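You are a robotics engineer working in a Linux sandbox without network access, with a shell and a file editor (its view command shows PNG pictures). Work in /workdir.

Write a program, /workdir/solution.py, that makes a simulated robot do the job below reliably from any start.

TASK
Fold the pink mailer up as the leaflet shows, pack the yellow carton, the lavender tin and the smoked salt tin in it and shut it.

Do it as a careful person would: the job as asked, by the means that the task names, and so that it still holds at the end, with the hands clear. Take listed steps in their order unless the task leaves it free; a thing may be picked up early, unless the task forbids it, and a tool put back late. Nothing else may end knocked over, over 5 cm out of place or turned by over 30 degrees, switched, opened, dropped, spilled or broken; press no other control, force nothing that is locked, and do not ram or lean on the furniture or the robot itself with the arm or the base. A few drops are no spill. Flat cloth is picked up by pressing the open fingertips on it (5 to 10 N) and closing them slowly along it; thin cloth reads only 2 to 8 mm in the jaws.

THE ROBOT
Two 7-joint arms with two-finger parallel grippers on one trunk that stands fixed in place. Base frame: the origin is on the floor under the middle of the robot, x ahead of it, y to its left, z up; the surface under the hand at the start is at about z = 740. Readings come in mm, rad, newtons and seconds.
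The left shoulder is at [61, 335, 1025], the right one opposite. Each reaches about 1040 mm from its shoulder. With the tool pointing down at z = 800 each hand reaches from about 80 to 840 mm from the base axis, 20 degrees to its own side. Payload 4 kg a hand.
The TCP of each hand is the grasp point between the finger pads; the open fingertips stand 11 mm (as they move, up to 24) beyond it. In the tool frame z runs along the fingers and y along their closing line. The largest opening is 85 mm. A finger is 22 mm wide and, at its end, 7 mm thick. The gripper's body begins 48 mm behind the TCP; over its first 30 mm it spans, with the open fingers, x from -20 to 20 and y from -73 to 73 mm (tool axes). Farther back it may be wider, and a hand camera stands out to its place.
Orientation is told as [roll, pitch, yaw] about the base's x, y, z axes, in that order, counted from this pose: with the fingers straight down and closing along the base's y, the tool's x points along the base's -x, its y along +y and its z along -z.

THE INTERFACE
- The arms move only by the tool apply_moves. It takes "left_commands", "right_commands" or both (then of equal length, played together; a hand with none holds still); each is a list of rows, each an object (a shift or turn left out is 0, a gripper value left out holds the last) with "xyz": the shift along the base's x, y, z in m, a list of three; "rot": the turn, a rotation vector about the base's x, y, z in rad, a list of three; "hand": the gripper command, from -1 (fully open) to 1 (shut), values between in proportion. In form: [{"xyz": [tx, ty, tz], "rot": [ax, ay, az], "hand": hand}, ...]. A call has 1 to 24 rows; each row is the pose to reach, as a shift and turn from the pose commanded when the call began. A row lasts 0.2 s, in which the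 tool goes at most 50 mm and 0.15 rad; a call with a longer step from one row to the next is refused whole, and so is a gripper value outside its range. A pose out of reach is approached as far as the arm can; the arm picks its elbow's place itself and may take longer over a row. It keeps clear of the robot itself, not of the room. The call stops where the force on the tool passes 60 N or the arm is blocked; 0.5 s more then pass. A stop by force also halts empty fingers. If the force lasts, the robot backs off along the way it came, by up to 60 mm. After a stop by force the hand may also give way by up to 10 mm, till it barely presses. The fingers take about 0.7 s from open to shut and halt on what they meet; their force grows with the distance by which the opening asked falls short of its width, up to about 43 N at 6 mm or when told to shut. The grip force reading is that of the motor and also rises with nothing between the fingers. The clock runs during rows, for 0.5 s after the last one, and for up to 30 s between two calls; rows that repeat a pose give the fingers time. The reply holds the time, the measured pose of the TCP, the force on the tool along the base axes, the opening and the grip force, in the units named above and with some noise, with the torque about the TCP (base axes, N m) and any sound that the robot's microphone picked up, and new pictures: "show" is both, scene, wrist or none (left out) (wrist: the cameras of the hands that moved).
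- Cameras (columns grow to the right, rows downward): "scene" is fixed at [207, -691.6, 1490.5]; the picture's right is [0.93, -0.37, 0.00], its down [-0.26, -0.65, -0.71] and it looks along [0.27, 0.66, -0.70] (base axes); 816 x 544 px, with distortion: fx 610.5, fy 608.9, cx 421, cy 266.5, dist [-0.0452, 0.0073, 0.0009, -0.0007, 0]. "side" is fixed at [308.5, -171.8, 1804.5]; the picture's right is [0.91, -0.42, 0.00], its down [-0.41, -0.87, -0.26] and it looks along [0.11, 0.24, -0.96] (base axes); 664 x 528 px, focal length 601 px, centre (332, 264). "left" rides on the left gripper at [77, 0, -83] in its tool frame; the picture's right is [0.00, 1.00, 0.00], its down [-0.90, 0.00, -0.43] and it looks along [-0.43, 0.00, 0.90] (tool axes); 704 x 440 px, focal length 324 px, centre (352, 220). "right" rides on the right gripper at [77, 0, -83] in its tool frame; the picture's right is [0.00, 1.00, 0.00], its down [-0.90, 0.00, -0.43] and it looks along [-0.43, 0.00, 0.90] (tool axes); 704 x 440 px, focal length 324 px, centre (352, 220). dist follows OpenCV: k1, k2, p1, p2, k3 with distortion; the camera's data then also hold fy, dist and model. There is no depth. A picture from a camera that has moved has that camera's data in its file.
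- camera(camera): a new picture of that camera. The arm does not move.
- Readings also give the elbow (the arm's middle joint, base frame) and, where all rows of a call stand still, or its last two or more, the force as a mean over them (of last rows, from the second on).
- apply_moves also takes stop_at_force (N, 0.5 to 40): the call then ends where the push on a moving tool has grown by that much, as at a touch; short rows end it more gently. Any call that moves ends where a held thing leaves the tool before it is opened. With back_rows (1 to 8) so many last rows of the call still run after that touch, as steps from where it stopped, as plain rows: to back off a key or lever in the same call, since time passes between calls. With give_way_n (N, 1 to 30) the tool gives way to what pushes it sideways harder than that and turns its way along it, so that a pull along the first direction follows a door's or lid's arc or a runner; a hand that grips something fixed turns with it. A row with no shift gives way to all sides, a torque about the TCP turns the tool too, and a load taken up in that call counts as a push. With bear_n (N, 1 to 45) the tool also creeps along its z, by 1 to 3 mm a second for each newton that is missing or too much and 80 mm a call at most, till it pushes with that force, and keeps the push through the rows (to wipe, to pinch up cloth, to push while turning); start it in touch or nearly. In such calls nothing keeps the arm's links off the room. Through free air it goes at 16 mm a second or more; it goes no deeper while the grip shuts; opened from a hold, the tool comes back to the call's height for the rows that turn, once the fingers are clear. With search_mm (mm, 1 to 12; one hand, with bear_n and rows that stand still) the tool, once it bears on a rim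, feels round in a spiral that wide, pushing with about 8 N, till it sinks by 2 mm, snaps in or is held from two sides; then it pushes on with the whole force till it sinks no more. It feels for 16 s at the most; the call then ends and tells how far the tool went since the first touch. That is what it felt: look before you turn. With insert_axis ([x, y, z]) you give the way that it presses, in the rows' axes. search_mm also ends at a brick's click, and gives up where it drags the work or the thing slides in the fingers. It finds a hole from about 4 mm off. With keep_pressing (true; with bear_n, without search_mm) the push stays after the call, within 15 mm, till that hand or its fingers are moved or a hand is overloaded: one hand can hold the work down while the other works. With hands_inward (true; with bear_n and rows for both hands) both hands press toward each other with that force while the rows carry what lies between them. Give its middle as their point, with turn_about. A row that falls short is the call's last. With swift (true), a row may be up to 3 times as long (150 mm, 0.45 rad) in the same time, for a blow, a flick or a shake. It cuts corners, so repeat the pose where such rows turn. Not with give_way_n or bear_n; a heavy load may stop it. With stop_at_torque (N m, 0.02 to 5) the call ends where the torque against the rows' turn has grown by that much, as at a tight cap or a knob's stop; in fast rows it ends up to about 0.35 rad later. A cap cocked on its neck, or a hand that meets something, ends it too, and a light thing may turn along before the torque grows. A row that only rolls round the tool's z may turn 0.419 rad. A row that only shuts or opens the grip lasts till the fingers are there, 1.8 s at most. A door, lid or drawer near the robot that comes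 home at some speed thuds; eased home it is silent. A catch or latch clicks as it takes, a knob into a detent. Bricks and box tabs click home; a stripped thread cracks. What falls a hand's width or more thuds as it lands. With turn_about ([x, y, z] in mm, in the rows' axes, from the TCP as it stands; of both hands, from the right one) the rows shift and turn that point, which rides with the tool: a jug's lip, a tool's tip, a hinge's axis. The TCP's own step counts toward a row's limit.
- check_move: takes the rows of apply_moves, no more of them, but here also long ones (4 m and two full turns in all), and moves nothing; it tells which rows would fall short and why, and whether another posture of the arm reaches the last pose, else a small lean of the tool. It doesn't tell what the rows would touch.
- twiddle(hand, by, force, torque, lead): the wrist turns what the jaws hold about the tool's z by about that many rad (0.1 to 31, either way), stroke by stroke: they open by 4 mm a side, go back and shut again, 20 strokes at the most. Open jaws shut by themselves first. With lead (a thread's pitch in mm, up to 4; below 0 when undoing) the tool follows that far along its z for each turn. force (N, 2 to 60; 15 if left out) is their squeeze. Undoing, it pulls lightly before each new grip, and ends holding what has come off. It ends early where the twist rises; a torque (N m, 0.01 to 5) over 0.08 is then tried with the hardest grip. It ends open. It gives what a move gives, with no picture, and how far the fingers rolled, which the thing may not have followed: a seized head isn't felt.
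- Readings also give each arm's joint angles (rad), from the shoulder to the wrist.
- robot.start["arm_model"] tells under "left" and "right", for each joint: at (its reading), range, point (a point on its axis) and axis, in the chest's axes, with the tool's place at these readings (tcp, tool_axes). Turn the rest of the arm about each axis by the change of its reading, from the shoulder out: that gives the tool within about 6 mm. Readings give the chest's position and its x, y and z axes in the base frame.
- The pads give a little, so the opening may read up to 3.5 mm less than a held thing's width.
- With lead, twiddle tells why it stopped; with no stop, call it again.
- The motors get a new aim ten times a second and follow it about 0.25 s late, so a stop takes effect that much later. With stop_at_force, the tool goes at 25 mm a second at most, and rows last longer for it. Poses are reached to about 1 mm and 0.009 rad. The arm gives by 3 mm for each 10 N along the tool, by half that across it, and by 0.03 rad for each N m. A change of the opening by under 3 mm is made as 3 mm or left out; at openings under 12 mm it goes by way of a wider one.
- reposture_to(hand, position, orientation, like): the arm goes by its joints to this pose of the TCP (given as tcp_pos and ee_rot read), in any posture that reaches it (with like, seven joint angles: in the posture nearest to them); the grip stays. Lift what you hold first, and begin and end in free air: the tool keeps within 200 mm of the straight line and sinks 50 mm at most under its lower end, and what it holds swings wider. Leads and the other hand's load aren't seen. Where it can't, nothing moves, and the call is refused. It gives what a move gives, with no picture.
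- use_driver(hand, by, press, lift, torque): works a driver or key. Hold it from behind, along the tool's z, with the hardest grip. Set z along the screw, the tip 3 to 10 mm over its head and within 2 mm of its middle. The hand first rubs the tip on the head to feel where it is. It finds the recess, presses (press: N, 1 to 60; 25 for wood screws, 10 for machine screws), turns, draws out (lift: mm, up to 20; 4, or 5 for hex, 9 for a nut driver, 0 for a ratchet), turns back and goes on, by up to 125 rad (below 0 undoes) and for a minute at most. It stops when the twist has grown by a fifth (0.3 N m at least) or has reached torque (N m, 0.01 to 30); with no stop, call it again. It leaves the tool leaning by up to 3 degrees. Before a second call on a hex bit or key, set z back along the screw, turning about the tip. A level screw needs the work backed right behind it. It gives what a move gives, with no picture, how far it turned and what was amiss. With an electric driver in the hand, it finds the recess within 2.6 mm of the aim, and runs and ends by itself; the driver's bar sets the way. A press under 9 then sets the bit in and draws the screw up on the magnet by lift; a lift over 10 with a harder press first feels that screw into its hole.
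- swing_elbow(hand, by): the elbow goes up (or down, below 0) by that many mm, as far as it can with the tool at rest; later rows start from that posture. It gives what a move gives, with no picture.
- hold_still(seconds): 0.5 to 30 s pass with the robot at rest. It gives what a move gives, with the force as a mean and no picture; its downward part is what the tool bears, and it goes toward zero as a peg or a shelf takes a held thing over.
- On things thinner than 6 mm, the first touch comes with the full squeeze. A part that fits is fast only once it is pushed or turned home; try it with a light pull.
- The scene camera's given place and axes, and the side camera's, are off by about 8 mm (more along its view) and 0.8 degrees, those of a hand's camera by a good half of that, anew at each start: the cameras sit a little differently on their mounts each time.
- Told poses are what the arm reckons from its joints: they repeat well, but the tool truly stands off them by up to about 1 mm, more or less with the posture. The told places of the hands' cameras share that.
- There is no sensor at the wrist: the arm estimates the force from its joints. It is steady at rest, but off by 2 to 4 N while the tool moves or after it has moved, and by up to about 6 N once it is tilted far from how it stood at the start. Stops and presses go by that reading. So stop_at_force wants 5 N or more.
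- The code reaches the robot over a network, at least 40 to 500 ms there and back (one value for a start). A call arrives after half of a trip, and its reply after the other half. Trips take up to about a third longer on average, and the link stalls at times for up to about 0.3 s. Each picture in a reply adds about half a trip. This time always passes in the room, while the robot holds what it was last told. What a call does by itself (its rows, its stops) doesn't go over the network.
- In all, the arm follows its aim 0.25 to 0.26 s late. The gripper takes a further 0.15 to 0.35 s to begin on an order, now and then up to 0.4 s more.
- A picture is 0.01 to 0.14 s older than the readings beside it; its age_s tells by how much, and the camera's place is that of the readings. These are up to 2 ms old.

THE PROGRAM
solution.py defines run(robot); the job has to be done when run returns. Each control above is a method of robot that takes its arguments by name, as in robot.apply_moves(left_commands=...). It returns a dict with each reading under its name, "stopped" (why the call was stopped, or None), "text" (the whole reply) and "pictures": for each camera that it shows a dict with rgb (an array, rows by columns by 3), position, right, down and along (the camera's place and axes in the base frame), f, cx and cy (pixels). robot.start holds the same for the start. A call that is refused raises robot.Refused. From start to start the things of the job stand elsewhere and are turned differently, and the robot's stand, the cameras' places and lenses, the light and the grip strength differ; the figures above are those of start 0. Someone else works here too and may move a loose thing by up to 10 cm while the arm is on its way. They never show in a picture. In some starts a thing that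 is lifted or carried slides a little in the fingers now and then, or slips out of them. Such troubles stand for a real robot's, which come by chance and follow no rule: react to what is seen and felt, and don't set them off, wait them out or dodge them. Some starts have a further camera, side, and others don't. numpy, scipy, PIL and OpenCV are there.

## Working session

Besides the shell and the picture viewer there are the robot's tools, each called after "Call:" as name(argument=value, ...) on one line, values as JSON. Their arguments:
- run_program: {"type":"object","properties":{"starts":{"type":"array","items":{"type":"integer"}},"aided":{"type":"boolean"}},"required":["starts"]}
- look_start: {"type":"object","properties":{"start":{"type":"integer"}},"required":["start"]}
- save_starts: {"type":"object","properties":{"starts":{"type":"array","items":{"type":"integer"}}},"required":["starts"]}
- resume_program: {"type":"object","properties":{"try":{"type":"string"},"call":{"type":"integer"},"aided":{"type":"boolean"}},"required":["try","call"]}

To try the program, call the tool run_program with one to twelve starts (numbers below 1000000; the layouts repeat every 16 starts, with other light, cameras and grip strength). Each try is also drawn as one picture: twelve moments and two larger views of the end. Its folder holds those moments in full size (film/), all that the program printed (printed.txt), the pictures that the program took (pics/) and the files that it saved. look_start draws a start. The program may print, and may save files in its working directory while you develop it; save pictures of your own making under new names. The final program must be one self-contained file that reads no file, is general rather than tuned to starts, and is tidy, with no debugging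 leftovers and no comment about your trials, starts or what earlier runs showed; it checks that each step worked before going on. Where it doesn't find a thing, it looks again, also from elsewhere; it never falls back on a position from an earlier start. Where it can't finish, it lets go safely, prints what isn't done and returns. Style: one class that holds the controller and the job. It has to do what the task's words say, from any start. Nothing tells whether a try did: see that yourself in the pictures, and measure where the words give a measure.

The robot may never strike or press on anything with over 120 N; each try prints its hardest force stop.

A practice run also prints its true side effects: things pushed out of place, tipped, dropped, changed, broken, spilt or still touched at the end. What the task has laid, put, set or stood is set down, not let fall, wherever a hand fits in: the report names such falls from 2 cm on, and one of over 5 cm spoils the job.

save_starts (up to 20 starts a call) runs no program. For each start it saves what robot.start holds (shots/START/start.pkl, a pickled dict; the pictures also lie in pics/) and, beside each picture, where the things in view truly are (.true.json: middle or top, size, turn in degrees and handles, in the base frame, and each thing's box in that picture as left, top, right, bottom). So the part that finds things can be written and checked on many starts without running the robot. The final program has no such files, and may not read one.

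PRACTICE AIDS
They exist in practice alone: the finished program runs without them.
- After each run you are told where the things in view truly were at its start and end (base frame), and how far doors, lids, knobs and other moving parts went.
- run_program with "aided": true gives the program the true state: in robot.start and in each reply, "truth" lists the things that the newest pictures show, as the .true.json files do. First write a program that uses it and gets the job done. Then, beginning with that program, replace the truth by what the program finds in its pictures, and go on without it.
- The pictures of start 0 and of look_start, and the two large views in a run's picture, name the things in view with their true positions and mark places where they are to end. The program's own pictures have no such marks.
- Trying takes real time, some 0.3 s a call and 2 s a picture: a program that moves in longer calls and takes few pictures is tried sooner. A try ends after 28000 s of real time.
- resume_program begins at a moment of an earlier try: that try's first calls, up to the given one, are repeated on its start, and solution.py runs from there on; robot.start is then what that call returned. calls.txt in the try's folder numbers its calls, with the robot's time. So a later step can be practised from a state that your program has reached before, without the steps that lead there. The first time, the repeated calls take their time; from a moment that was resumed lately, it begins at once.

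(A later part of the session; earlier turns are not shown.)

Call:
run_program(starts=[137,129,122,123,125,134,119,105,130,142], aided=true)

```text
start 137: the program ran to its end; ended at 51 s after 26 calls; force stops 0; side effects: none; picture: runs/068_start137/film.png
truly, at the start (base frame, mm): pink mailer middle [312.0, 215.0, 741.0], turned -99.0 degrees; yellow carton middle [390.0, -310.0, 755.0], turned 2.0 degrees; pink mailer inside top [316.0, 214.0, 743.0], turned -99.0 degrees; lavender tin middle [384.0, -150.0, 756.0], turned 2.0 degrees; smoked salt tin middle [387.0, -230.0, 756.0], turned 2.0 degrees; orange prep tray middle [387.0, -232.0, 745.0], turned 2.0 degrees; pink mailer back wall middle [396.0, 202.0, 741.0], turned to -0.0 degrees (shut 90.0, open 0.0); pink mailer lid middle [477.0, 190.0, 741.0], turned to -0.0 degrees (shut 90.0, open 0.0); pink mailer right lid wing middle [463.0, 91.0, 741.0], turned to 0.0 degrees (shut 90.0, open 0.0); pink mailer right back ear middle [377.0, 95.0, 741.0], turned to 0.0 degrees (shut 90.0, open 0.0); napkin middle [576.0, -434.0, 757.0], its own corners [[554.0, -435.0, 740.0], [509.0, -507.0, 741.0], [603.0, -436.0, 741.0], [611.0, -310.0, 743.0]], 23% lying open; pink mailer tuck flap middle [556.0, 178.0, 741.0], turned to -0.0 degrees (shut 90.0, open 0.0); pink mailer left lid wing middle [493.0, 288.0, 741.0], turned to 0.0 degrees (shut 90.0, open 0.0); pink mailer left back ear middle [410.0, 310.0, 741.0], turned to 0.0 degrees (shut 90.0, open 0.0); pink mailer right outer wall middle [294.0, 97.0, 741.0], turned to -0.0 degrees (shut 90.0, open 0.0); pink mailer right wall top middle [289.0, 64.0, 741.0], turned to 0.0 degrees (shut 90.0, open 0.0)
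truly, at the end (base frame, mm): pink mailer middle [311.0, 215.0, 742.0], turned -99.0 degrees; yellow carton middle [390.0, -310.0, 755.0], turned 2.0 degrees; pink mailer inside top [314.0, 214.0, 743.0], turned -99.0 degrees; lavender tin middle [384.0, -150.0, 756.0], turned 2.0 degrees; smoked salt tin middle [387.0, -230.0, 756.0], turned 2.0 degrees; pink mailer left front ear middle [261.0, 332.0, 768.0], turned to 0.0 degrees (shut 90.0, open 0.0); pink mailer right wall top middle [288.0, 64.0, 742.0], turned to -0.0 degrees (shut 90.0, open 0.0); pink mailer right front ear middle [229.0, 117.0, 768.0], turned to 0.0 degrees (shut 90.0, open 0.0); pink mailer right inner wall middle [283.0, 31.0, 742.0], turned to -0.0 degrees (shut 90.0, open 0.0); pink mailer left wall top middle [334.0, 366.0, 742.0], turned to -0.0 degrees (shut 90.0, open 0.0); pink mailer right outer wall middle [293.0, 97.0, 742.0], turned to 0.1 degrees (shut 90.0, open 0.0); pink mailer left inner wall middle [339.0, 399.0, 742.0], turned to -0.0 degrees (shut 90.0, open 0.0); pink mailer left outer wall middle [328.0, 333.0, 742.0], turned to 0.0 degrees (shut 90.0, open 0.0); pink mailer right back ear middle [376.0, 95.0, 742.0], turned to 0.0 degrees (shut 90.0, open 0.0); pink mailer front wall middle [245.0, 225.0, 769.0], turned to 65.3 degrees (shut 90.0, open 0.0); pink mailer left back ear middle [409.0, 310.0, 742.0], turned to 0.0 degrees (shut 90.0, open 0.0)
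truly, parts that move: pink mailer back wall turns from 90 (shut) to 0 (open) degrees: -0 at the start, -0 to 0.1 on the way, 0.1 at the end; pink mailer lid turns from 90 (shut) to 0 (open) degrees: -0 at the start, -0.1 to -0 on the way, -0.1 at the end; pink mailer right lid wing turns from 90 (shut) to 0 (open) degrees: 0 at the start, 0 to 0 on the way, 0 at the end; pink mailer right back ear turns from 90 (shut) to 0 (open) degrees: 0 at the start, 0 to 0 on the way, 0 at the end; pink mailer tuck flap turns from 90 (shut) to 0 (open) degrees: -0 at the start, -0 to -0 on the way, -0 at the end; pink mailer left lid wing turns from 90 (shut) to 0 (open) degrees: 0 at the start, 0 to 0 on the way, -0 at the end; pink mailer left back ear turns from 90 (shut) to 0 (open) degrees: 0 at the start, 0 to 0 on the way, 0 at the end; pink mailer right outer wall turns from 90 (shut) to 0 (open) degrees: -0 at the start, -0 to 0.1 on the way, 0.1 at the end
P11 H35 | w15(14.6) sup0.78 d0.4 | w65(65.3) sup0.89 d1.3

start 129: the program ran to its end; ended at 61 s after 31 calls; force stops 0; side effects: none; picture: runs/068_start129/film.png
truly, at the start (base frame, mm): pink mailer middle [446.0, 102.0, 741.0], turned -86.0 degrees; yellow carton middle [746.0, -187.0, 755.0], turned 111.0 degrees; pink mailer inside top [450.0, 102.0, 743.0], turned -86.0 degrees; lavender tin middle [596.0, -244.0, 756.0], turned 111.0 degrees; smoked salt tin middle [671.0, -215.0, 756.0], turned 111.0 degrees; pink mailer front wall middle [362.0, 95.0, 741.0], turned to 0.0 degrees (shut 90.0, open 0.0); pink mailer back wall middle [531.0, 108.0, 741.0], turned to -0.0 degrees (shut 90.0, open 0.0); pink mailer left outer wall middle [437.0, 220.0, 741.0], turned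 to -0.0 degrees (shut 90.0, open 0.0); pink mailer left front ear middle [355.0, 204.0, 741.0], turned to -0.0 degrees (shut 90.0, open 0.0); pink mailer left back ear middle [521.0, 216.0, 741.0], turned to 0.0 degrees (shut 90.0, open 0.0); pink mailer right outer wall middle [455.0, -17.0, 741.0], turned to -0.0 degrees (shut 90.0, open 0.0); pink mailer left wall top middle [435.0, 254.0, 741.0], turned to 0.0 degrees (shut 90.0, open 0.0); pink mailer right inner wall middle [460.0, -84.0, 741.0], turned to 0.0 degrees (shut 90.0, open 0.0); pink mailer right front ear middle [372.0, -13.0, 741.0], turned to -0.0 degrees (shut 90.0, open 0.0); pink mailer right back ear middle [537.0, 0.0, 741.0], turned to 0.0 degrees (shut 90.0, open 0.0); pink mailer right wall top middle [458.0, -51.0, 741.0], turned to 0.0 degrees (shut 90.0, open 0.0)
truly, at the end (base frame, mm): pink mailer middle [446.0, 101.0, 742.0], turned -85.0 degrees; yellow carton middle [746.0, -187.0, 755.0], turned 111.0 degrees; pink mailer inside top [450.0, 101.0, 743.0], turned -85.0 degrees; lavender tin middle [596.0, -244.0, 756.0], turned 111.0 degrees; smoked salt tin middle [671.0, -215.0, 756.0], turned 111.0 degrees; pink mailer right front ear middle [390.0, -13.0, 768.0], turned to 0.0 degrees (shut 90.0, open 0.0); pink mailer left front ear middle [371.0, 204.0, 768.0], turned to 0.0 degrees (shut 90.0, open 0.0); pink mailer left wall top middle [432.0, 253.0, 742.0], turned to -0.0 degrees (shut 90.0, open 0.0); pink mailer left inner wall middle [430.0, 286.0, 742.0], turned to -0.0 degrees (shut 90.0, open 0.0); pink mailer right wall top middle [459.0, -51.0, 742.0], turned to -0.0 degrees (shut 90.0, open 0.0); pink mailer right inner wall middle [461.0, -85.0, 742.0],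 turned to -0.0 degrees (shut 90.0, open 0.0); pink mailer left outer wall middle [435.0, 219.0, 742.0], turned to 0.0 degrees (shut 90.0, open 0.0); pink mailer right outer wall middle [456.0, -18.0, 742.0], turned to 0.0 degrees (shut 90.0, open 0.0); pink mailer left back ear middle [519.0, 216.0, 742.0], turned to 0.0 degrees (shut 90.0, open 0.0); pink mailer right back ear middle [538.0, 0.0, 742.0], turned to 0.0 degrees (shut 90.0, open 0.0); pink mailer front wall middle [380.0, 95.0, 769.0], turned to 66.7 degrees (shut 90.0, open 0.0)
truly, parts that move: pink mailer front wall turns from 90 (shut) to 0 (open) degrees: 0 at the start, 0 to 131 on the way, 66.7 at the end; pink mailer back wall turns from 90 (shut) to 0 (open) degrees: -0 at the start, -0 to -0 on the way, 0 at the end; pink mailer left outer wall turns from 90 (shut) to 0 (open) degrees: -0 at the start, -0 to -0 on the way, 0 at the end; pink mailer left front ear turns from 90 (shut) to 0 (open) degrees: -0 at the start, -0 to -0 on the way, 0 at the end; pink mailer left back ear turns from 90 (shut) to 0 (open) degrees: 0 at the start, 0 to 0 on the way, 0 at the end; pink mailer right outer wall turns from 90 (shut) to 0 (open) degrees: -0 at the start, -0 to -0 on the way, 0 at the end; pink mailer left wall top turns from 90 (shut) to 0 (open) degrees: 0 at the start, 0 to 0 on the way, -0 at the end; pink mailer right inner wall turns from 90 (shut) to 0 (open) degrees: 0 at the start, 0 to 0 on the way, -0 at the end
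P13 H34 | w13(12.3) sup0.70 d1.2 | P11 H33 | w20(19.5) sup0.68 d0.3 | w20(19.5) sup0.68 d0.3 | w66(66.7) sup0.87 d1.7

start 122: the program ran to its end; ended at 49 s after 27 calls; force stops 0; side effects: none; picture: runs/068_start122/film.png
truly, at the start (base frame, mm): pink mailer middle [455.0, 150.0, 741.0], turned -110.0 degrees; yellow carton middle [416.0, -212.0, 755.0], turned -107.0 degrees; pink mailer inside top [459.0, 149.0, 743.0], turned -110.0 degrees; lavender tin middle [569.0, -259.0, 756.0], turned -107.0 degrees; smoked salt tin middle [493.0, -235.0, 756.0], turned -107.0 degrees; pink mailer back wall middle [534.0, 121.0, 741.0], turned to -0.0 degrees (shut 90.0, open 0.0); pink mailer left back ear middle [570.0, 223.0, 741.0], turned to 0.0 degrees (shut 90.0, open 0.0); orange prep tray middle [491.0, -235.0, 745.0], turned -107.0 degrees; pink mailer left outer wall middle [496.0, 262.0, 741.0], turned to -0.0 degrees (shut 90.0, open 0.0); pink mailer left wall top middle [508.0, 294.0, 741.0], turned to 0.0 degrees (shut 90.0, open 0.0); pink mailer lid middle [612.0, 92.0, 741.0], turned to -0.0 degrees (shut 90.0, open 0.0); pink mailer left lid wing middle [647.0, 185.0, 741.0], turned to 0.0 degrees (shut 90.0, open 0.0); pink mailer front wall middle [376.0, 179.0, 741.0], turned to 0.0 degrees (shut 90.0, open 0.0); pink mailer left front ear middle [415.0, 281.0, 741.0], turned to -0.0 degrees (shut 90.0, open 0.0); pink mailer left inner wall middle [519.0, 325.0, 741.0], turned to 0.0 degrees (shut 90.0, open 0.0); pink mailer right back ear middle [495.0, 19.0, 741.0], turned to 0.0 degrees (shut 90.0, open 0.0)
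truly, at the end (base frame, mm): pink mailer middle [456.0, 149.0, 742.0], turned -109.0 degrees; yellow carton middle [416.0, -212.0, 755.0], turned -107.0 degrees; pink mailer inside top [459.0, 148.0, 743.0], turned -109.0 degrees; lavender tin middle [569.0, -259.0, 756.0], turned -107.0 degrees; smoked salt tin middle [493.0, -235.0, 756.0], turned -107.0 degrees; pink mailer left front ear middle [429.0, 274.0, 768.0], turned to -0.0 degrees (shut 90.0, open 0.0); pink mailer right wall top middle [406.0, 5.0, 742.0], turned to -0.0 degrees (shut 90.0, open 0.0); pink mailer right inner wall middle [395.0, -27.0, 742.0], turned to -0.0 degrees (shut 90.0, open 0.0); pink mailer right outer wall middle [417.0, 37.0, 742.0], turned to 0.0 degrees (shut 90.0, open 0.0); pink mailer right back ear middle [499.0, 20.0, 742.0], turned to 0.3 degrees (shut 90.0, open 0.0); pink mailer left wall top middle [505.0, 294.0, 742.0], turned to -0.0 degrees (shut 90.0, open 0.0); pink mailer left outer wall middle [494.0, 262.0, 742.0], turned to 0.2 degrees (shut 90.0, open 0.0); pink mailer right front ear middle [358.0, 68.0, 768.0], turned to 0.2 degrees (shut 90.0, open 0.0); pink mailer left inner wall middle [516.0, 325.0, 742.0], turned to -0.0 degrees (shut 90.0, open 0.0); pink mailer front wall middle [393.0, 171.0, 769.0], turned to 66.0 degrees (shut 90.0, open 0.0); pink mailer right lid wing middle [582.0, 1.0, 742.0], turned to 0.0 degrees (shut 90.0, open 0.0)
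truly, parts that move: pink mailer back wall turns from 90 (shut) to 0 (open) degrees: -0 at the start, -0 to 0.2 on the way, 0.1 at the end; pink mailer left back ear turns from 90 (shut) to 0 (open) degrees: 0 at the start, 0 to 0 on the way, 0 at the end; pink mailer left outer wall turns from 90 (shut) to 0 (open) degrees: -0 at the start, -0 to 0.5 on the way, 0.2 at the end; pink mailer left wall top turns from 90 (shut) to 0 (open) degrees: 0 at the start, 0 to 0 on the way, -0 at the end; pink mailer lid turns from 90 (shut) to 0 (open) degrees: -0 at the start, -0.1 to -0 on the way, -0.1 at the end; pink mailer left lid wing turns from 90 (shut) to 0 (open) degrees: 0 at the start, 0 to 0 on the way, -0 at the end; pink mailer front wall turns from 90 (shut) to 0 (open) degrees: 0 at the start, 0 to 130.5 on the way, 66 at the end; pink mailer left front ear turns from 90 (shut) to 0 (open) degrees: -0 at the start, -0 to -0 on the way, -0 at the end
P10 H33 | w16(7.9) sup0.84 d2.3 | w65(66.0) sup0.88 d2.1

start 123: the program ran to its end; ended at 53 s after 31 calls; force stops 0; side effects: none; picture: runs/068_start123/film.png
truly, at the start (base frame, mm): pink mailer middle [399.0, 277.0, 741.0], turned -89.0 degrees; yellow carton middle [667.0, -112.0, 755.0], turned 92.0 degrees; pink mailer inside top [403.0, 277.0, 743.0], turned -89.0 degrees; lavender tin middle [507.0, -118.0, 756.0], turned 92.0 degrees; smoked salt tin middle [587.0, -115.0, 756.0], turned 92.0 degrees; orange prep tray middle [589.0, -115.0, 745.0], turned 92.0 degrees; pink mailer back wall middle [484.0, 277.0, 741.0], turned to -0.0 degrees (shut 90.0, open 0.0); napkin middle [626.0, -384.0, 757.0], its own corners [[604.0, -385.0, 740.0], [559.0, -457.0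, 741.0], [653.0, -386.0, 741.0], [661.0, -260.0, 743.0]], 23% lying open; pink mailer lid middle [566.0, 278.0, 741.0], turned to -0.0 degrees (shut 90.0, open 0.0); pink mailer left back ear middle [481.0, 386.0, 741.0], turned to 0.0 degrees (shut 90.0, open 0.0); pink mailer right back ear middle [483.0, 169.0, 741.0], turned to 0.0 degrees (shut 90.0, open 0.0); pink mailer left outer wall middle [398.0, 396.0, 741.0], turned to -0.0 degrees (shut 90.0, open 0.0); pink mailer right outer wall middle [400.0, 158.0, 741.0], turned to -0.0 degrees (shut 90.0, open 0.0); pink mailer left lid wing middle [566.0, 377.0, 741.0], turned to 0.0 degrees (shut 90.0, open 0.0); pink mailer right lid wing middle [568.0, 179.0, 741.0], turned to 0.0 degrees (shut 90.0, open 0.0); pink mailer front wall middle [315.0, 276.0, 741.0], turned to 0.0 degrees (shut 90.0, open 0.0)
truly, at the end (base frame, mm): pink mailer middle [398.0, 276.0, 742.0], turned -89.0 degrees; yellow carton middle [667.0, -112.0, 755.0], turned 92.0 degrees; pink mailer inside top [402.0, 276.0, 743.0], turned -89.0 degrees; lavender tin middle [507.0, -118.0, 756.0], turned 92.0 degrees; smoked salt tin middle [587.0, -115.0, 756.0], turned 92.0 degrees; pink mailer right front ear middle [333.0, 167.0, 768.0], turned to 0.0 degrees (shut 90.0, open 0.0); pink mailer left front ear middle [330.0, 384.0, 768.0], turned to 0.0 degrees (shut 90.0, open 0.0); pink mailer right wall top middle [400.0, 123.0, 742.0], turned to -0.0 degrees (shut 90.0, open 0.0); pink mailer left wall top middle [395.0, 429.0, 742.0], turned to -0.0 degrees (shut 90.0, open 0.0); pink mailer right inner wall middle [401.0, 90.0, 742.0], turned to -0.0 degrees (shut 90.0, open 0.0); pink mailer left inner wall middle [395.0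, 462.0, 742.0], turned to -0.0 degrees (shut 90.0, open 0.0); pink mailer left outer wall middle [396.0, 395.0, 742.0], turned to 0.0 degrees (shut 90.0, open 0.0); pink mailer right outer wall middle [400.0, 157.0, 742.0], turned to 0.0 degrees (shut 90.0, open 0.0); pink mailer left back ear middle [479.0, 386.0, 742.0], turned to 0.0 degrees (shut 90.0, open 0.0); pink mailer right back ear middle [483.0, 169.0, 742.0], turned to 0.0 degrees (shut 90.0, open 0.0); pink mailer front wall middle [331.0, 275.0, 769.0], turned to 64.7 degrees (shut 90.0, open 0.0)
truly, parts that move: pink mailer back wall turns from 90 (shut) to 0 (open) degrees: -0 at the start, -0 to -0 on the way, 0 at the end; pink mailer lid turns from 90 (shut) to 0 (open) degrees: -0 at the start, -0 to -0 on the way, -0 at the end; pink mailer left back ear turns from 90 (shut) to 0 (open) degrees: 0 at the start, 0 to 0 on the way, 0 at the end; pink mailer right back ear turns from 90 (shut) to 0 (open) degrees: 0 at the start, 0 to 0 on the way, 0 at the end; pink mailer left outer wall turns from 90 (shut) to 0 (open) degrees: -0 at the start, -0 to -0 on the way, 0 at the end; pink mailer right outer wall turns from 90 (shut) to 0 (open) degrees: -0 at the start, -0 to -0 on the way, 0 at the end; pink mailer left lid wing turns from 90 (shut) to 0 (open) degrees: 0 at the start, 0 to 0 on the way, 0 at the end; pink mailer right lid wing turns from 90 (shut) to 0 (open) degrees: 0 at the start, 0 to 0 on the way, 0 at the end
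P7 H33 | w13(11.3) sup0.67 d0.5 | w13(11.3) sup0.67 d0.5 | P5 H32 | w18(18.0) sup0.71 d0.3 | w65(64.7) sup0.88 d1.2

start 125: the program ran to its end; ended at 67 s after 31 calls; force stops 0; side effects: none; picture: runs/068_start125/film.png
truly, at the start (base frame, mm): pink mailer middle [426.0, 306.0, 741.0], turned -57.0 degrees; yellow carton middle [515.0, -32.0, 755.0], turned -97.0 degrees; pink mailer inside top [429.0, 308.0, 743.0], turned -57.0 degrees; lavender tin middle [674.0, -53.0, 756.0], turned -97.0 degrees; smoked salt tin middle [595.0, -42.0, 756.0], turned -97.0 degrees; pink mailer back wall middle [497.0, 352.0, 741.0], turned to -0.0 degrees (shut 90.0, open 0.0); orange prep tray middle [593.0, -42.0, 745.0], turned -97.0 degrees; pink mailer left back ear middle [437.0, 442.0, 741.0], turned to 0.0 degrees (shut 90.0, open 0.0); pink mailer lid middle [566.0, 396.0, 741.0], turned to -0.0 degrees (shut 90.0, open 0.0); pink mailer left lid wing middle [513.0, 480.0, 741.0], turned to 0.0 degrees (shut 90.0, open 0.0); pink mailer left outer wall middle [361.0, 405.0, 741.0], turned to -0.0 degrees (shut 90.0, open 0.0); pink mailer right back ear middle [555.0, 259.0, 741.0], turned to 0.0 degrees (shut 90.0, open 0.0); pink mailer left wall top middle [343.0, 434.0, 741.0], turned to 0.0 degrees (shut 90.0, open 0.0); pink mailer right lid wing middle [621.0, 313.0, 741.0], turned to 0.0 degrees (shut 90.0, open 0.0); pink mailer right outer wall middle [490.0, 206.0, 741.0], turned to -0.0 degrees (shut 90.0, open 0.0); pink mailer tuck flap middle [633.0, 439.0, 741.0], turned to -0.0 degrees (shut 90.0, open 0.0)
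truly, at the end (base frame, mm): pink mailer middle [425.0, 305.0, 742.0], turned -57.0 degrees; yellow carton middle [515.0, -32.0, 755.0], turned -97.0 degrees; pink mailer inside top [428.0, 307.0, 743.0], turned -57.0 degrees; lavender tin middle [674.0, -53.0, 756.0], turned -97.0 degrees; smoked salt tin middle [595.0, -42.0, 756.0], turned -97.0 degrees; pink mailer right front ear middle [429.0, 178.0, 768.0], turned to -0.0 degrees (shut 90.0, open 0.0); pink mailer left back ear middle [435.0, 441.0, 742.0], turned to 0.0 degrees (shut 90.0, open 0.0); pink mailer left wall top middle [341.0, 433.0, 742.0], turned to -0.0 degrees (shut 90.0, open 0.0); pink mailer left outer wall middle [360.0, 404.0, 742.0], turned to 0.0 degrees (shut 90.0, open 0.0); pink mailer left inner wall middle [323.0, 460.0, 742.0], turned to -0.0 degrees (shut 90.0, open 0.0); pink mailer front wall middle [370.0, 269.0, 769.0], turned to 66.6 degrees (shut 90.0, open 0.0); pink mailer right outer wall middle [490.0, 205.0, 742.0], turned to 0.0 degrees (shut 90.0, open 0.0); pink mailer right wall top middle [508.0, 177.0, 742.0], turned to -0.0 degrees (shut 90.0, open 0.0); pink mailer left lid wing middle [511.0, 479.0, 742.0], turned to -0.0 degrees (shut 90.0, open 0.0); pink mailer left front ear middle [311.0, 360.0, 768.0], turned to 0.0 degrees (shut 90.0, open 0.0); pink mailer right inner wall middle [527.0, 149.0, 742.0], turned to -0.0 degrees (shut 90.0, open 0.0)
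truly, parts that move: pink mailer back wall turns from 90 (shut) to 0 (open) degrees: -0 at the start, -0 to -0 on the way, 0 at the end; pink mailer left back ear turns from 90 (shut) to 0 (open) degrees: 0 at the start, 0 to 0 on the way, 0 at the end; pink mailer lid turns from 90 (shut) to 0 (open) degrees: -0 at the start, -0 to -0 on the way, -0 at the end; pink mailer left lid wing turns from 90 (shut) to 0 (open) degrees: 0 at the start, 0 to 0 on the way, -0 at the end; pink mailer left outer wall turns from 90 (shut) to 0 (open) degrees: -0 at the start, -0 to -0 on the way, 0 at the end; pink mailer right back ear turns from 90 (shut) to 0 (open) degrees: 0 at the start, 0 to 0 on the way, 0 at the end; pink mailer left wall top turns from 90 (shut) to 0 (open) degrees: 0 at the start, 0 to 0 on the way, -0 at the end; pink mailer right lid wing turns from 90 (shut) to 0 (open) degrees: 0 at the start, 0 to 0 on the way, 0 at the end
P11 H38 | w13(12.9) sup0.80 d0.5 | P12 H38 | w19(19.1) sup0.78 d0.4 | w66(66.6) sup0.90 d1.9

start 134: the program ran to its end; ended at 72 s after 31 calls; force stops 0; side effects: none; picture: runs/068_start134/film.png
truly, at the start (base frame, mm): pink mailer middle [464.0, 230.0, 741.0], turned -73.0 degrees; yellow carton middle [673.0, 49.0, 755.0], turned -174.0 degrees; pink mailer inside top [468.0, 231.0, 743.0], turned -73.0 degrees; lavender tin middle [690.0, -110.0, 756.0], turned -174.0 degrees; smoked salt tin middle [682.0, -30.0, 756.0], turned -174.0 degrees; orange prep tray middle [681.0, -28.0, 745.0], turned -174.0 degrees; pink mailer right inner wall middle [518.0, 51.0, 741.0], turned to 0.0 degrees (shut 90.0, open 0.0); pink mailer left outer wall middle [429.0, 344.0, 741.0], turned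 to -0.0 degrees (shut 90.0, open 0.0); pink mailer left wall top middle [420.0, 376.0, 741.0], turned to 0.0 degrees (shut 90.0, open 0.0); pink mailer left inner wall middle [410.0, 408.0, 741.0], turned to 0.0 degrees (shut 90.0, open 0.0); pink mailer left front ear middle [353.0, 310.0, 741.0], turned to -0.0 degrees (shut 90.0, open 0.0); pink mailer left back ear middle [512.0, 358.0, 741.0], turned to 0.0 degrees (shut 90.0, open 0.0); pink mailer right wall top middle [508.0, 83.0, 741.0], turned to 0.0 degrees (shut 90.0, open 0.0); napkin middle [726.0, -334.0, 757.0], its own corners [[704.0, -335.0, 740.0], [659.0, -407.0, 741.0], [753.0, -336.0, 741.0], [761.0, -210.0, 743.0]], 23% lying open; pink mailer front wall middle [383.0, 205.0, 741.0], turned to 0.0 degrees (shut 90.0, open 0.0); pink mailer back wall middle [545.0, 254.0, 741.0], turned to -0.0 degrees (shut 90.0, open 0.0)
truly, at the end (base frame, mm): pink mailer middle [464.0, 229.0, 742.0], turned -73.0 degrees; yellow carton middle [673.0, 49.0, 755.0], turned -174.0 degrees; pink mailer inside top [468.0, 230.0, 743.0], turned -73.0 degrees; lavender tin middle [690.0, -110.0, 756.0], turned -174.0 degrees; smoked salt tin middle [682.0, -30.0, 756.0], turned -174.0 degrees; pink mailer right front ear middle [433.0, 105.0, 768.0], turned to 0.0 degrees (shut 90.0, open 0.0); pink mailer left wall top middle [418.0, 375.0, 742.0], turned to -0.0 degrees (shut 90.0, open 0.0); pink mailer left inner wall middle [408.0, 406.0, 742.0], turned to -0.0 degrees (shut 90.0, open 0.0); pink mailer left outer wall middle [428.0, 342.0, 742.0], turned to 0.1 degrees (shut 90.0, open 0.0); pink mailer right wall top middle [509.0, 83.0, 742.0], turned to 0.0 degrees (shut 90.0, open 0.0); pink mailer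 left front ear middle [368.0, 313.0, 768.0], turned to 0.0 degrees (shut 90.0, open 0.0); pink mailer left back ear middle [511.0, 357.0, 742.0], turned to 0.0 degrees (shut 90.0, open 0.0); pink mailer right outer wall middle [499.0, 115.0, 742.0], turned to 0.0 degrees (shut 90.0, open 0.0); pink mailer right inner wall middle [519.0, 51.0, 742.0], turned to -0.0 degrees (shut 90.0, open 0.0); pink mailer front wall middle [401.0, 209.0, 769.0], turned to 66.1 degrees (shut 90.0, open 0.0); pink mailer left lid wing middle [594.0, 374.0, 742.0], turned to 0.0 degrees (shut 90.0, open 0.0)
truly, parts that move: pink mailer right inner wall turns from 90 (shut) to 0 (open) degrees: 0 at the start, 0 to 0 on the way, -0 at the end; pink mailer left outer wall turns from 90 (shut) to 0 (open) degrees: -0 at the start, -0 to 0.1 on the way, 0.1 at the end; pink mailer left wall top turns from 90 (shut) to 0 (open) degrees: 0 at the start, 0 to 0 on the way, -0 at the end; pink mailer left inner wall turns from 90 (shut) to 0 (open) degrees: 0 at the start, 0 to 0 on the way, -0 at the end; pink mailer left front ear turns from 90 (shut) to 0 (open) degrees: -0 at the start, -0 to -0 on the way, 0 at the end; pink mailer left back ear turns from 90 (shut) to 0 (open) degrees: 0 at the start, 0 to 0 on the way, 0 at the end; pink mailer right wall top turns from 90 (shut) to 0 (open) degrees: 0 at the start, 0 to 0 on the way, 0 at the end; pink mailer front wall turns from 90 (shut) to 0 (open) degrees: 0 at the start, 0 to 129.1 on the way, 66.1 at the end
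P8 H33 | w12(11.2) sup0.70 d1.9 | P9 H33 | w20(19.0) sup0.77 d0.2 | w66(66.1) sup0.89 d1.3

start 119: the program ran to its end; ended at 71 s after 39 calls; force stops 1, the hardest at 60 N; side effects: none; picture: runs/068_start119/film.png
truly, at the start (base frame, mm): pink mailer middle [497.0, 164.0, 741.0], turned -91.0 degrees; yellow carton middle [622.0, -260.0, 755.0], turned -68.0 degrees; pink mailer inside top [501.0, 163.0, 743.0], turned -91.0 degrees; lavender tin middle [771.0, -200.0, 756.0], turned -68.0 degrees; smoked salt tin middle [697.0, -230.0, 756.0], turned -68.0 degrees; pink mailer left outer wall middle [500.0, 282.0, 741.0], turned to -0.0 degrees (shut 90.0, open 0.0); pink mailer left wall top middle [500.0, 316.0, 741.0], turned to 0.0 degrees (shut 90.0, open 0.0); pink mailer left front ear middle [416.0, 274.0, 741.0], turned to -0.0 degrees (shut 90.0, open 0.0); pink mailer left back ear middle [583.0, 270.0, 741.0], turned to 0.0 degrees (shut 90.0, open 0.0); pink mailer front wall middle [413.0, 165.0, 741.0], turned to 0.0 degrees (shut 90.0, open 0.0); pink mailer back wall middle [582.0, 162.0, 741.0], turned to -0.0 degrees (shut 90.0, open 0.0); pink mailer left inner wall middle [501.0, 350.0, 741.0], turned to 0.0 degrees (shut 90.0, open 0.0); pink mailer left lid wing middle [667.0, 259.0, 741.0], turned to 0.0 degrees (shut 90.0, open 0.0); pink mailer right outer wall middle [495.0, 45.0, 741.0], turned to -0.0 degrees (shut 90.0, open 0.0); pink mailer lid middle [665.0, 160.0, 741.0], turned to -0.0 degrees (shut 90.0, open 0.0); pink mailer right front ear middle [412.0, 57.0, 741.0], turned to -0.0 degrees (shut 90.0, open 0.0)
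truly, at the end (base frame, mm): pink mailer middle [500.0, 164.0, 742.0], turned -90.0 degrees; yellow carton middle [622.0, -260.0, 755.0], turned -68.0 degrees; pink mailer inside top [504.0, 164.0, 743.0], turned -90.0 degrees; lavender tin middle [771.0, -200.0, 756.0], turned -68.0 degrees; smoked salt tin middle [697.0, -230.0, 756.0], turned -68.0 degrees; pink mailer left front ear middle [435.0, 273.0, 768.0], turned to 0.0 degrees (shut 90.0, open 0.0); pink mailer right front ear middle [434.0, 55.0, 768.0], turned to 0.1 degrees (shut 90.0, open 0.0); pink mailer right wall top middle [500.0, 11.0, 742.0], turned to -0.0 degrees (shut 90.0, open 0.0); pink mailer left wall top middle [500.0, 317.0, 742.0], turned to -0.1 degrees (shut 90.0, open 0.0); pink mailer right inner wall middle [499.0, -22.0, 742.0], turned to -0.0 degrees (shut 90.0, open 0.0); pink mailer left inner wall middle [501.0, 350.0, 742.0], turned to -0.1 degrees (shut 90.0, open 0.0); pink mailer right outer wall middle [500.0, 45.0, 742.0], turned to 0.1 degrees (shut 90.0, open 0.0); pink mailer left outer wall middle [500.0, 283.0, 742.0], turned to 0.1 degrees (shut 90.0, open 0.0); pink mailer right back ear middle [583.0, 55.0, 742.0], turned to 0.3 degrees (shut 90.0, open 0.0); pink mailer left back ear middle [583.0, 272.0, 742.0], turned to 0.2 degrees (shut 90.0, open 0.0); pink mailer front wall middle [434.0, 164.0, 769.0], turned to 66.7 degrees (shut 90.0, open 0.0)
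truly, parts that move: pink mailer left outer wall turns from 90 (shut) to 0 (open) degrees: -0 at the start, -0 to 0.7 on the way, 0.1 at the end; pink mailer left wall top turns from 90 (shut) to 0 (open) degrees: 0 at the start, -0.1 to 0 on the way, -0.1 at the end; pink mailer left front ear turns from 90 (shut) to 0 (open) degrees: -0 at the start, -0 to -0 on the way, 0 at the end; pink mailer left back ear turns from 90 (shut) to 0 (open) degrees: 0 at the start, 0 to 0.2 on the way, 0.2 at the end; pink mailer front wall turns from 90 (shut) to 0 (open) degrees: 0 at the start, 0 to 132.3 on the way, 66.7 at the end; pink mailer back wall turns from 90 (shut) to 0 (open) degrees: -0 at the start, -0 to 0.1 on the way, 0 at the end; pink mailer left inner wall turns from 90 (shut) to 0 (open) degrees: 0 at the start, -0.1 to 0 on the way, -0.1 at the end; pink mailer left lid wing turns from 90 (shut) to 0 (open) degrees: 0 at the start, 0 to 0 on the way, 0 at the end
raising the front wall: stopped in row 5 (left hand): the force on the tool passed its limit at 60 N (the readings are from after the stop); the commanded pose is now the measured one
P11 H34 | w36(1.0) sup0.87 d2.9 | w2(1.0) sup0.80 d0.8 | P11 H34 | w16(14.8) sup0.73 d1.1 | w66(66.7) sup0.86 d2.5

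start 105: the program ran to its end; ended at 58 s after 26 calls; force stops 0; side effects: none; picture: runs/068_start105/film.png
truly, at the start (base frame, mm): pink mailer middle [312.0, 215.0, 741.0], turned -99.0 degrees; yellow carton middle [390.0, -310.0, 755.0], turned 2.0 degrees; pink mailer inside top [316.0, 214.0, 743.0], turned -99.0 degrees; lavender tin middle [384.0, -150.0, 756.0], turned 2.0 degrees; smoked salt tin middle [387.0, -230.0, 756.0], turned 2.0 degrees; orange prep tray middle [387.0, -232.0, 745.0], turned 2.0 degrees; pink mailer left lid wing middle [493.0, 288.0, 741.0], turned to 0.0 degrees (shut 90.0, open 0.0); pink mailer lid middle [477.0, 190.0, 741.0], turned to -0.0 degrees (shut 90.0, open 0.0); pink mailer left back ear middle [411.0, 310.0, 741.0], turned to 0.0 degrees (shut 90.0, open 0.0); pink mailer tuck flap middle [556.0, 177.0, 741.0], turned to -0.0 degrees (shut 90.0, open 0.0); pink mailer back wall middle [396.0, 202.0, 741.0], turned to -0.0 degrees (shut 90.0, open 0.0); napkin middle [576.0, -434.0, 757.0], its own corners [[554.0, -435.0, 740.0], [508.0, -507.0, 741.0], [603.0, -436.0, 741.0], [611.0, -310.0, 743.0]], 23% lying open; pink mailer right lid wing middle [463.0, 91.0, 741.0], turned to 0.0 degrees (shut 90.0, open 0.0); pink mailer left outer wall middle [330.0, 333.0, 741.0], turned to -0.0 degrees (shut 90.0, open 0.0); pink mailer right back ear middle [378.0, 95.0, 741.0], turned to 0.0 degrees (shut 90.0, open 0.0); pink mailer left wall top middle [335.0, 366.0, 741.0], turned to 0.0 degrees (shut 90.0, open 0.0)
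truly, at the end (base frame, mm): pink mailer middle [311.0, 215.0, 742.0], turned -98.0 degrees; yellow carton middle [390.0, -310.0, 755.0], turned 2.0 degrees; pink mailer inside top [315.0, 214.0, 743.0], turned -98.0 degrees; lavender tin middle [384.0, -150.0, 756.0], turned 2.0 degrees; smoked salt tin middle [387.0, -230.0, 756.0], turned 2.0 degrees; pink mailer left front ear middle [262.0, 332.0, 768.0], turned to 0.0 degrees (shut 90.0, open 0.0); pink mailer right wall top middle [289.0, 64.0, 742.0], turned to -0.0 degrees (shut 90.0, open 0.0); pink mailer right front ear middle [231.0, 117.0, 768.0], turned to 0.0 degrees (shut 90.0, open 0.0); pink mailer right inner wall middle [284.0, 31.0, 742.0], turned to -0.0 degrees (shut 90.0, open 0.0); pink mailer left wall top middle [333.0, 366.0, 742.0], turned to -0.0 degrees (shut 90.0, open 0.0); pink mailer left inner wall middle [337.0, 399.0, 742.0], turned to -0.0 degrees (shut 90.0, open 0.0); pink mailer right outer wall middle [294.0, 97.0, 742.0], turned to 0.0 degrees (shut 90.0, open 0.0); pink mailer left outer wall middle [328.0, 333.0, 742.0], turned to 0.1 degrees (shut 90.0, open 0.0); pink mailer right back ear middle [378.0, 96.0, 742.0], turned to 0.0 degrees (shut 90.0, open 0.0); pink mailer front wall middle [246.0, 224.0, 769.0], turned to 67.8 degrees (shut 90.0, open 0.0); pink mailer left back ear middle [409.0, 311.0, 742.0], turned to 0.0 degrees (shut 90.0, open 0.0)
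truly, parts that move: pink mailer left lid wing turns from 90 (shut) to 0 (open) degrees: 0 at the start, 0 to 0 on the way, -0 at the end; pink mailer lid turns from 90 (shut) to 0 (open) degrees: -0 at the start, -0 to -0 on the way, -0 at the end; pink mailer left back ear turns from 90 (shut) to 0 (open) degrees: 0 at the start, 0 to 0 on the way, 0 at the end; pink mailer tuck flap turns from 90 (shut) to 0 (open) degrees: -0 at the start, -0 to -0 on the way, -0 at the end; pink mailer back wall turns from 90 (shut) to 0 (open) degrees: -0 at the start, -0 to -0 on the way, 0 at the end; pink mailer right lid wing turns from 90 (shut) to 0 (open) degrees: 0 at the start, 0 to 0 on the way, 0 at the end; pink mailer left outer wall turns from 90 (shut) to 0 (open) degrees: -0 at the start, -0 to 0.1 on the way, 0.1 at the end; pink mailer right back ear turns from 90 (shut) to 0 (open) degrees: 0 at the start, 0 to 0 on the way, 0 at the end
P8 H34 | w16(15.4) sup0.75 d1.1 | w67(67.8) sup0.90 d1.9

start 130: the program ran to its end; ended at 64 s after 26 calls; force stops 0; side effects: none; picture: runs/068_start130/film.png
truly, at the start (base frame, mm): pink mailer middle [371.0, 316.0, 741.0], turned -135.0 degrees; yellow carton middle [416.0, -217.0, 755.0], turned 20.0 degrees; pink mailer inside top [373.0, 313.0, 743.0], turned -135.0 degrees; lavender tin middle [362.0, -67.0, 756.0], turned 20.0 degrees; smoked salt tin middle [389.0, -142.0, 756.0], turned 20.0 degrees; orange prep tray middle [389.0, -144.0, 745.0], turned 20.0 degrees; pink mailer left wall top middle [479.0, 424.0, 741.0], turned to 0.0 degrees (shut 90.0, open 0.0); pink mailer left outer wall middle [455.0, 400.0, 741.0], turned to -0.0 degrees (shut 90.0, open 0.0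); pink mailer left inner wall middle [502.0, 448.0, 741.0], turned to 0.0 degrees (shut 90.0, open 0.0); pink mailer left back ear middle [506.0, 334.0, 741.0], turned to 0.0 degrees (shut 90.0, open 0.0); mailer leaflet middle [717.0, 320.0, 873.0], turned -80.0 degrees; pink mailer left front ear middle [389.0, 452.0, 741.0], turned to -0.0 degrees (shut 90.0, open 0.0); pink mailer left lid wing middle [559.0, 268.0, 741.0], turned to 0.0 degrees (shut 90.0, open 0.0); pink mailer back wall middle [430.0, 256.0, 741.0], turned to -0.0 degrees (shut 90.0, open 0.0); pink mailer front wall middle [311.0, 376.0, 741.0], turned to 0.0 degrees (shut 90.0, open 0.0); pink mailer lid middle [489.0, 198.0, 741.0], turned to -0.0 degrees (shut 90.0, open 0.0)
truly, at the end (base frame, mm): pink mailer middle [371.0, 321.0, 742.0], turned -135.0 degrees; yellow carton middle [416.0, -217.0, 755.0], turned 20.0 degrees; pink mailer inside top [374.0, 318.0, 743.0], turned -135.0 degrees; lavender tin middle [362.0, -67.0, 756.0], turned 20.0 degrees; smoked salt tin middle [389.0, -142.0, 756.0], turned 20.0 degrees; pink mailer left front ear middle [402.0, 444.0, 768.0], turned to -0.0 degrees (shut 90.0, open 0.0); pink mailer right back ear middle [352.0, 185.0, 742.0], turned to 0.0 degrees (shut 90.0, open 0.0); pink mailer right lid wing middle [419.0, 132.0, 742.0], turned to 0.0 degrees (shut 90.0, open 0.0); pink mailer front wall middle [325.0, 367.0, 769.0], turned to 66.7 degrees (shut 90.0, open 0.0); pink mailer right outer wall middle [287.0, 237.0, 742.0], turned to 0.0 degrees (shut 90.0, open 0.0); pink mailer right wall top middle [263.0, 213.0, 742.0], turned to -0.0 degrees (shut 90.0, open 0.0); pink mailer right inner wall middle [239.0, 190.0, 742.0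], turned to -0.0 degrees (shut 90.0, open 0.0); pink mailer back wall middle [431.0, 261.0, 742.0], turned to -0.0 degrees (shut 90.0, open 0.0); pink mailer left outer wall middle [456.0, 404.0, 742.0], turned to 0.0 degrees (shut 90.0, open 0.0); pink mailer left wall top middle [480.0, 428.0, 742.0], turned to -0.0 degrees (shut 90.0, open 0.0); pink mailer lid middle [489.0, 202.0, 742.0], turned to -0.0 degrees (shut 90.0, open 0.0)
truly, parts that move: pink mailer left wall top turns from 90 (shut) to 0 (open) degrees: 0 at the start, 0 to 0 on the way, -0 at the end; pink mailer left outer wall turns from 90 (shut) to 0 (open) degrees: -0 at the start, -0 to -0 on the way, 0 at the end; pink mailer left inner wall turns from 90 (shut) to 0 (open) degrees: 0 at the start, 0 to 0 on the way, 0 at the end; pink mailer left back ear turns from 90 (shut) to 0 (open) degrees: 0 at the start, 0 to 0 on the way, 0 at the end; pink mailer left front ear turns from 90 (shut) to 0 (open) degrees: -0 at the start, -0 to -0 on the way, -0 at the end; pink mailer left lid wing turns from 90 (shut) to 0 (open) degrees: 0 at the start, 0 to 0 on the way, 0 at the end; pink mailer back wall turns from 90 (shut) to 0 (open) degrees: -0 at the start, -0 to -0 on the way, -0 at the end; pink mailer front wall turns from 90 (shut) to 0 (open) degrees: 0 at the start, 0 to 131.2 on the way, 66.7 at the end
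P19 H27 | w18(16.5) sup0.77 d3.2 | w66(66.7) sup0.86 d1.0

start 142: the program ran to its end; ended at 64 s after 26 calls; force stops 0; side effects: none; picture: runs/068_start142/film.png
truly, at the start (base frame, mm): pink mailer middle [465.0, 306.0, 741.0], turned -155.0 degrees; yellow carton middle [426.0, -188.0, 755.0], turned -18.0 degrees; pink mailer inside top [466.0, 302.0, 743.0], turned -155.0 degrees; lavender tin middle [476.0, -36.0, 756.0], turned -18.0 degrees; smoked salt tin middle [451.0, -112.0, 756.0], turned -18.0 degrees; orange prep tray middle [450.0, -114.0, 745.0], turned -18.0 degrees; pink mailer left front ear middle [527.0, 427.0, 741.0], turned to -0.0 degrees (shut 90.0, open 0.0); pink mailer left outer wall middle [572.0, 356.0, 741.0], turned to -0.0 degrees (shut 90.0, open 0.0); pink mailer front wall middle [429.0, 382.0, 741.0], turned to 0.0 degrees (shut 90.0, open 0.0); pink mailer left wall top middle [603.0, 371.0, 741.0], turned to 0.0 degrees (shut 90.0, open 0.0); pink mailer left inner wall middle [633.0, 385.0, 741.0], turned to 0.0 degrees (shut 90.0, open 0.0); pink mailer left back ear middle [598.0, 277.0, 741.0], turned to 0.0 degrees (shut 90.0, open 0.0); pink mailer back wall middle [501.0, 229.0, 741.0], turned to -0.0 degrees (shut 90.0, open 0.0); pink mailer right front ear middle [331.0, 334.0, 741.0], turned to -0.0 degrees (shut 90.0, open 0.0); pink mailer tuck flap middle [570.0, 83.0, 741.0], turned to -0.0 degrees (shut 90.0, open 0.0); pink mailer right outer wall middle [357.0, 255.0, 741.0], turned to -0.0 degrees (shut 90.0, open 0.0)
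truly, at the end (base frame, mm): pink mailer middle [466.0, 310.0, 741.0], turned -155.0 degrees; yellow carton middle [426.0, -188.0, 755.0], turned -18.0 degrees; pink mailer inside top [468.0, 306.0, 743.0], turned -155.0 degrees; lavender tin middle [476.0, -36.0, 756.0], turned -18.0 degrees; smoked salt tin middle [451.0, -112.0, 756.0], turned -18.0 degrees; pink mailer right lid wing middle [446.0, 116.0, 742.0], turned to 0.0 degrees (shut 90.0, open 0.0); pink mailer front wall middle [438.0, 369.0, 769.0], turned to 67.0 degrees (shut 90.0, open 0.0); pink mailer left front ear middle [537.0, 414.0, 768.0], turned to 0.0 degrees (shut 90.0, open 0.0); pink mailer right back ear middle [402.0, 189.0, 742.0], turned to 0.0 degrees (shut 90.0, open 0.0); pink mailer lid middle [536.0, 157.0, 742.0], turned to -0.0 degrees (shut 90.0, open 0.0); pink mailer back wall middle [501.0, 233.0, 742.0], turned to 0.0 degrees (shut 90.0, open 0.0); pink mailer tuck flap middle [569.0, 86.0, 742.0], turned to 0.0 degrees (shut 90.0, open 0.0); pink mailer right outer wall middle [358.0, 260.0, 742.0], turned to 0.1 degrees (shut 90.0, open 0.0); pink mailer right wall top middle [327.0, 246.0, 742.0], turned to -0.0 degrees (shut 90.0, open 0.0); pink mailer right front ear middle [340.0, 323.0, 768.0], turned to 0.0 degrees (shut 90.0, open 0.0); pink mailer left outer wall middle [574.0, 359.0, 742.0], turned to 0.0 degrees (shut 90.0, open 0.0)
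truly, parts that move: pink mailer left front ear turns from 90 (shut) to 0 (open) degrees: -0 at the start, -0 to -0 on the way, 0 at the end; pink mailer left outer wall turns from 90 (shut) to 0 (open) degrees: -0 at the start, -0 to -0 on the way, 0 at the end; pink mailer front wall turns from 90 (shut) to 0 (open) degrees: 0 at the start, 0 to 131.3 on the way, 67 at the end; pink mailer left wall top turns from 90 (shut) to 0 (open) degrees: 0 at the start, 0 to 0 on the way, -0 at the end; pink mailer left inner wall turns from 90 (shut) to 0 (open) degrees: 0 at the start, 0 to 0 on the way, 0 at the end; pink mailer left back ear turns from 90 (shut) to 0 (open) degrees: 0 at the start, 0 to 0 on the way, 0 at the end; pink mailer back wall turns from 90 (shut) to 0 (open) degrees: -0 at the start, -0 to 0.1 on the way, 0 at the end; pink mailer right front ear turns from 90 (shut) to 0 (open) degrees: -0 at the start, -0 to -0 on the way, 0 at the end
P17 H24 | w15(15.5) sup0.79 d4.0 | w67(67.0) sup0.83 d0.8
```

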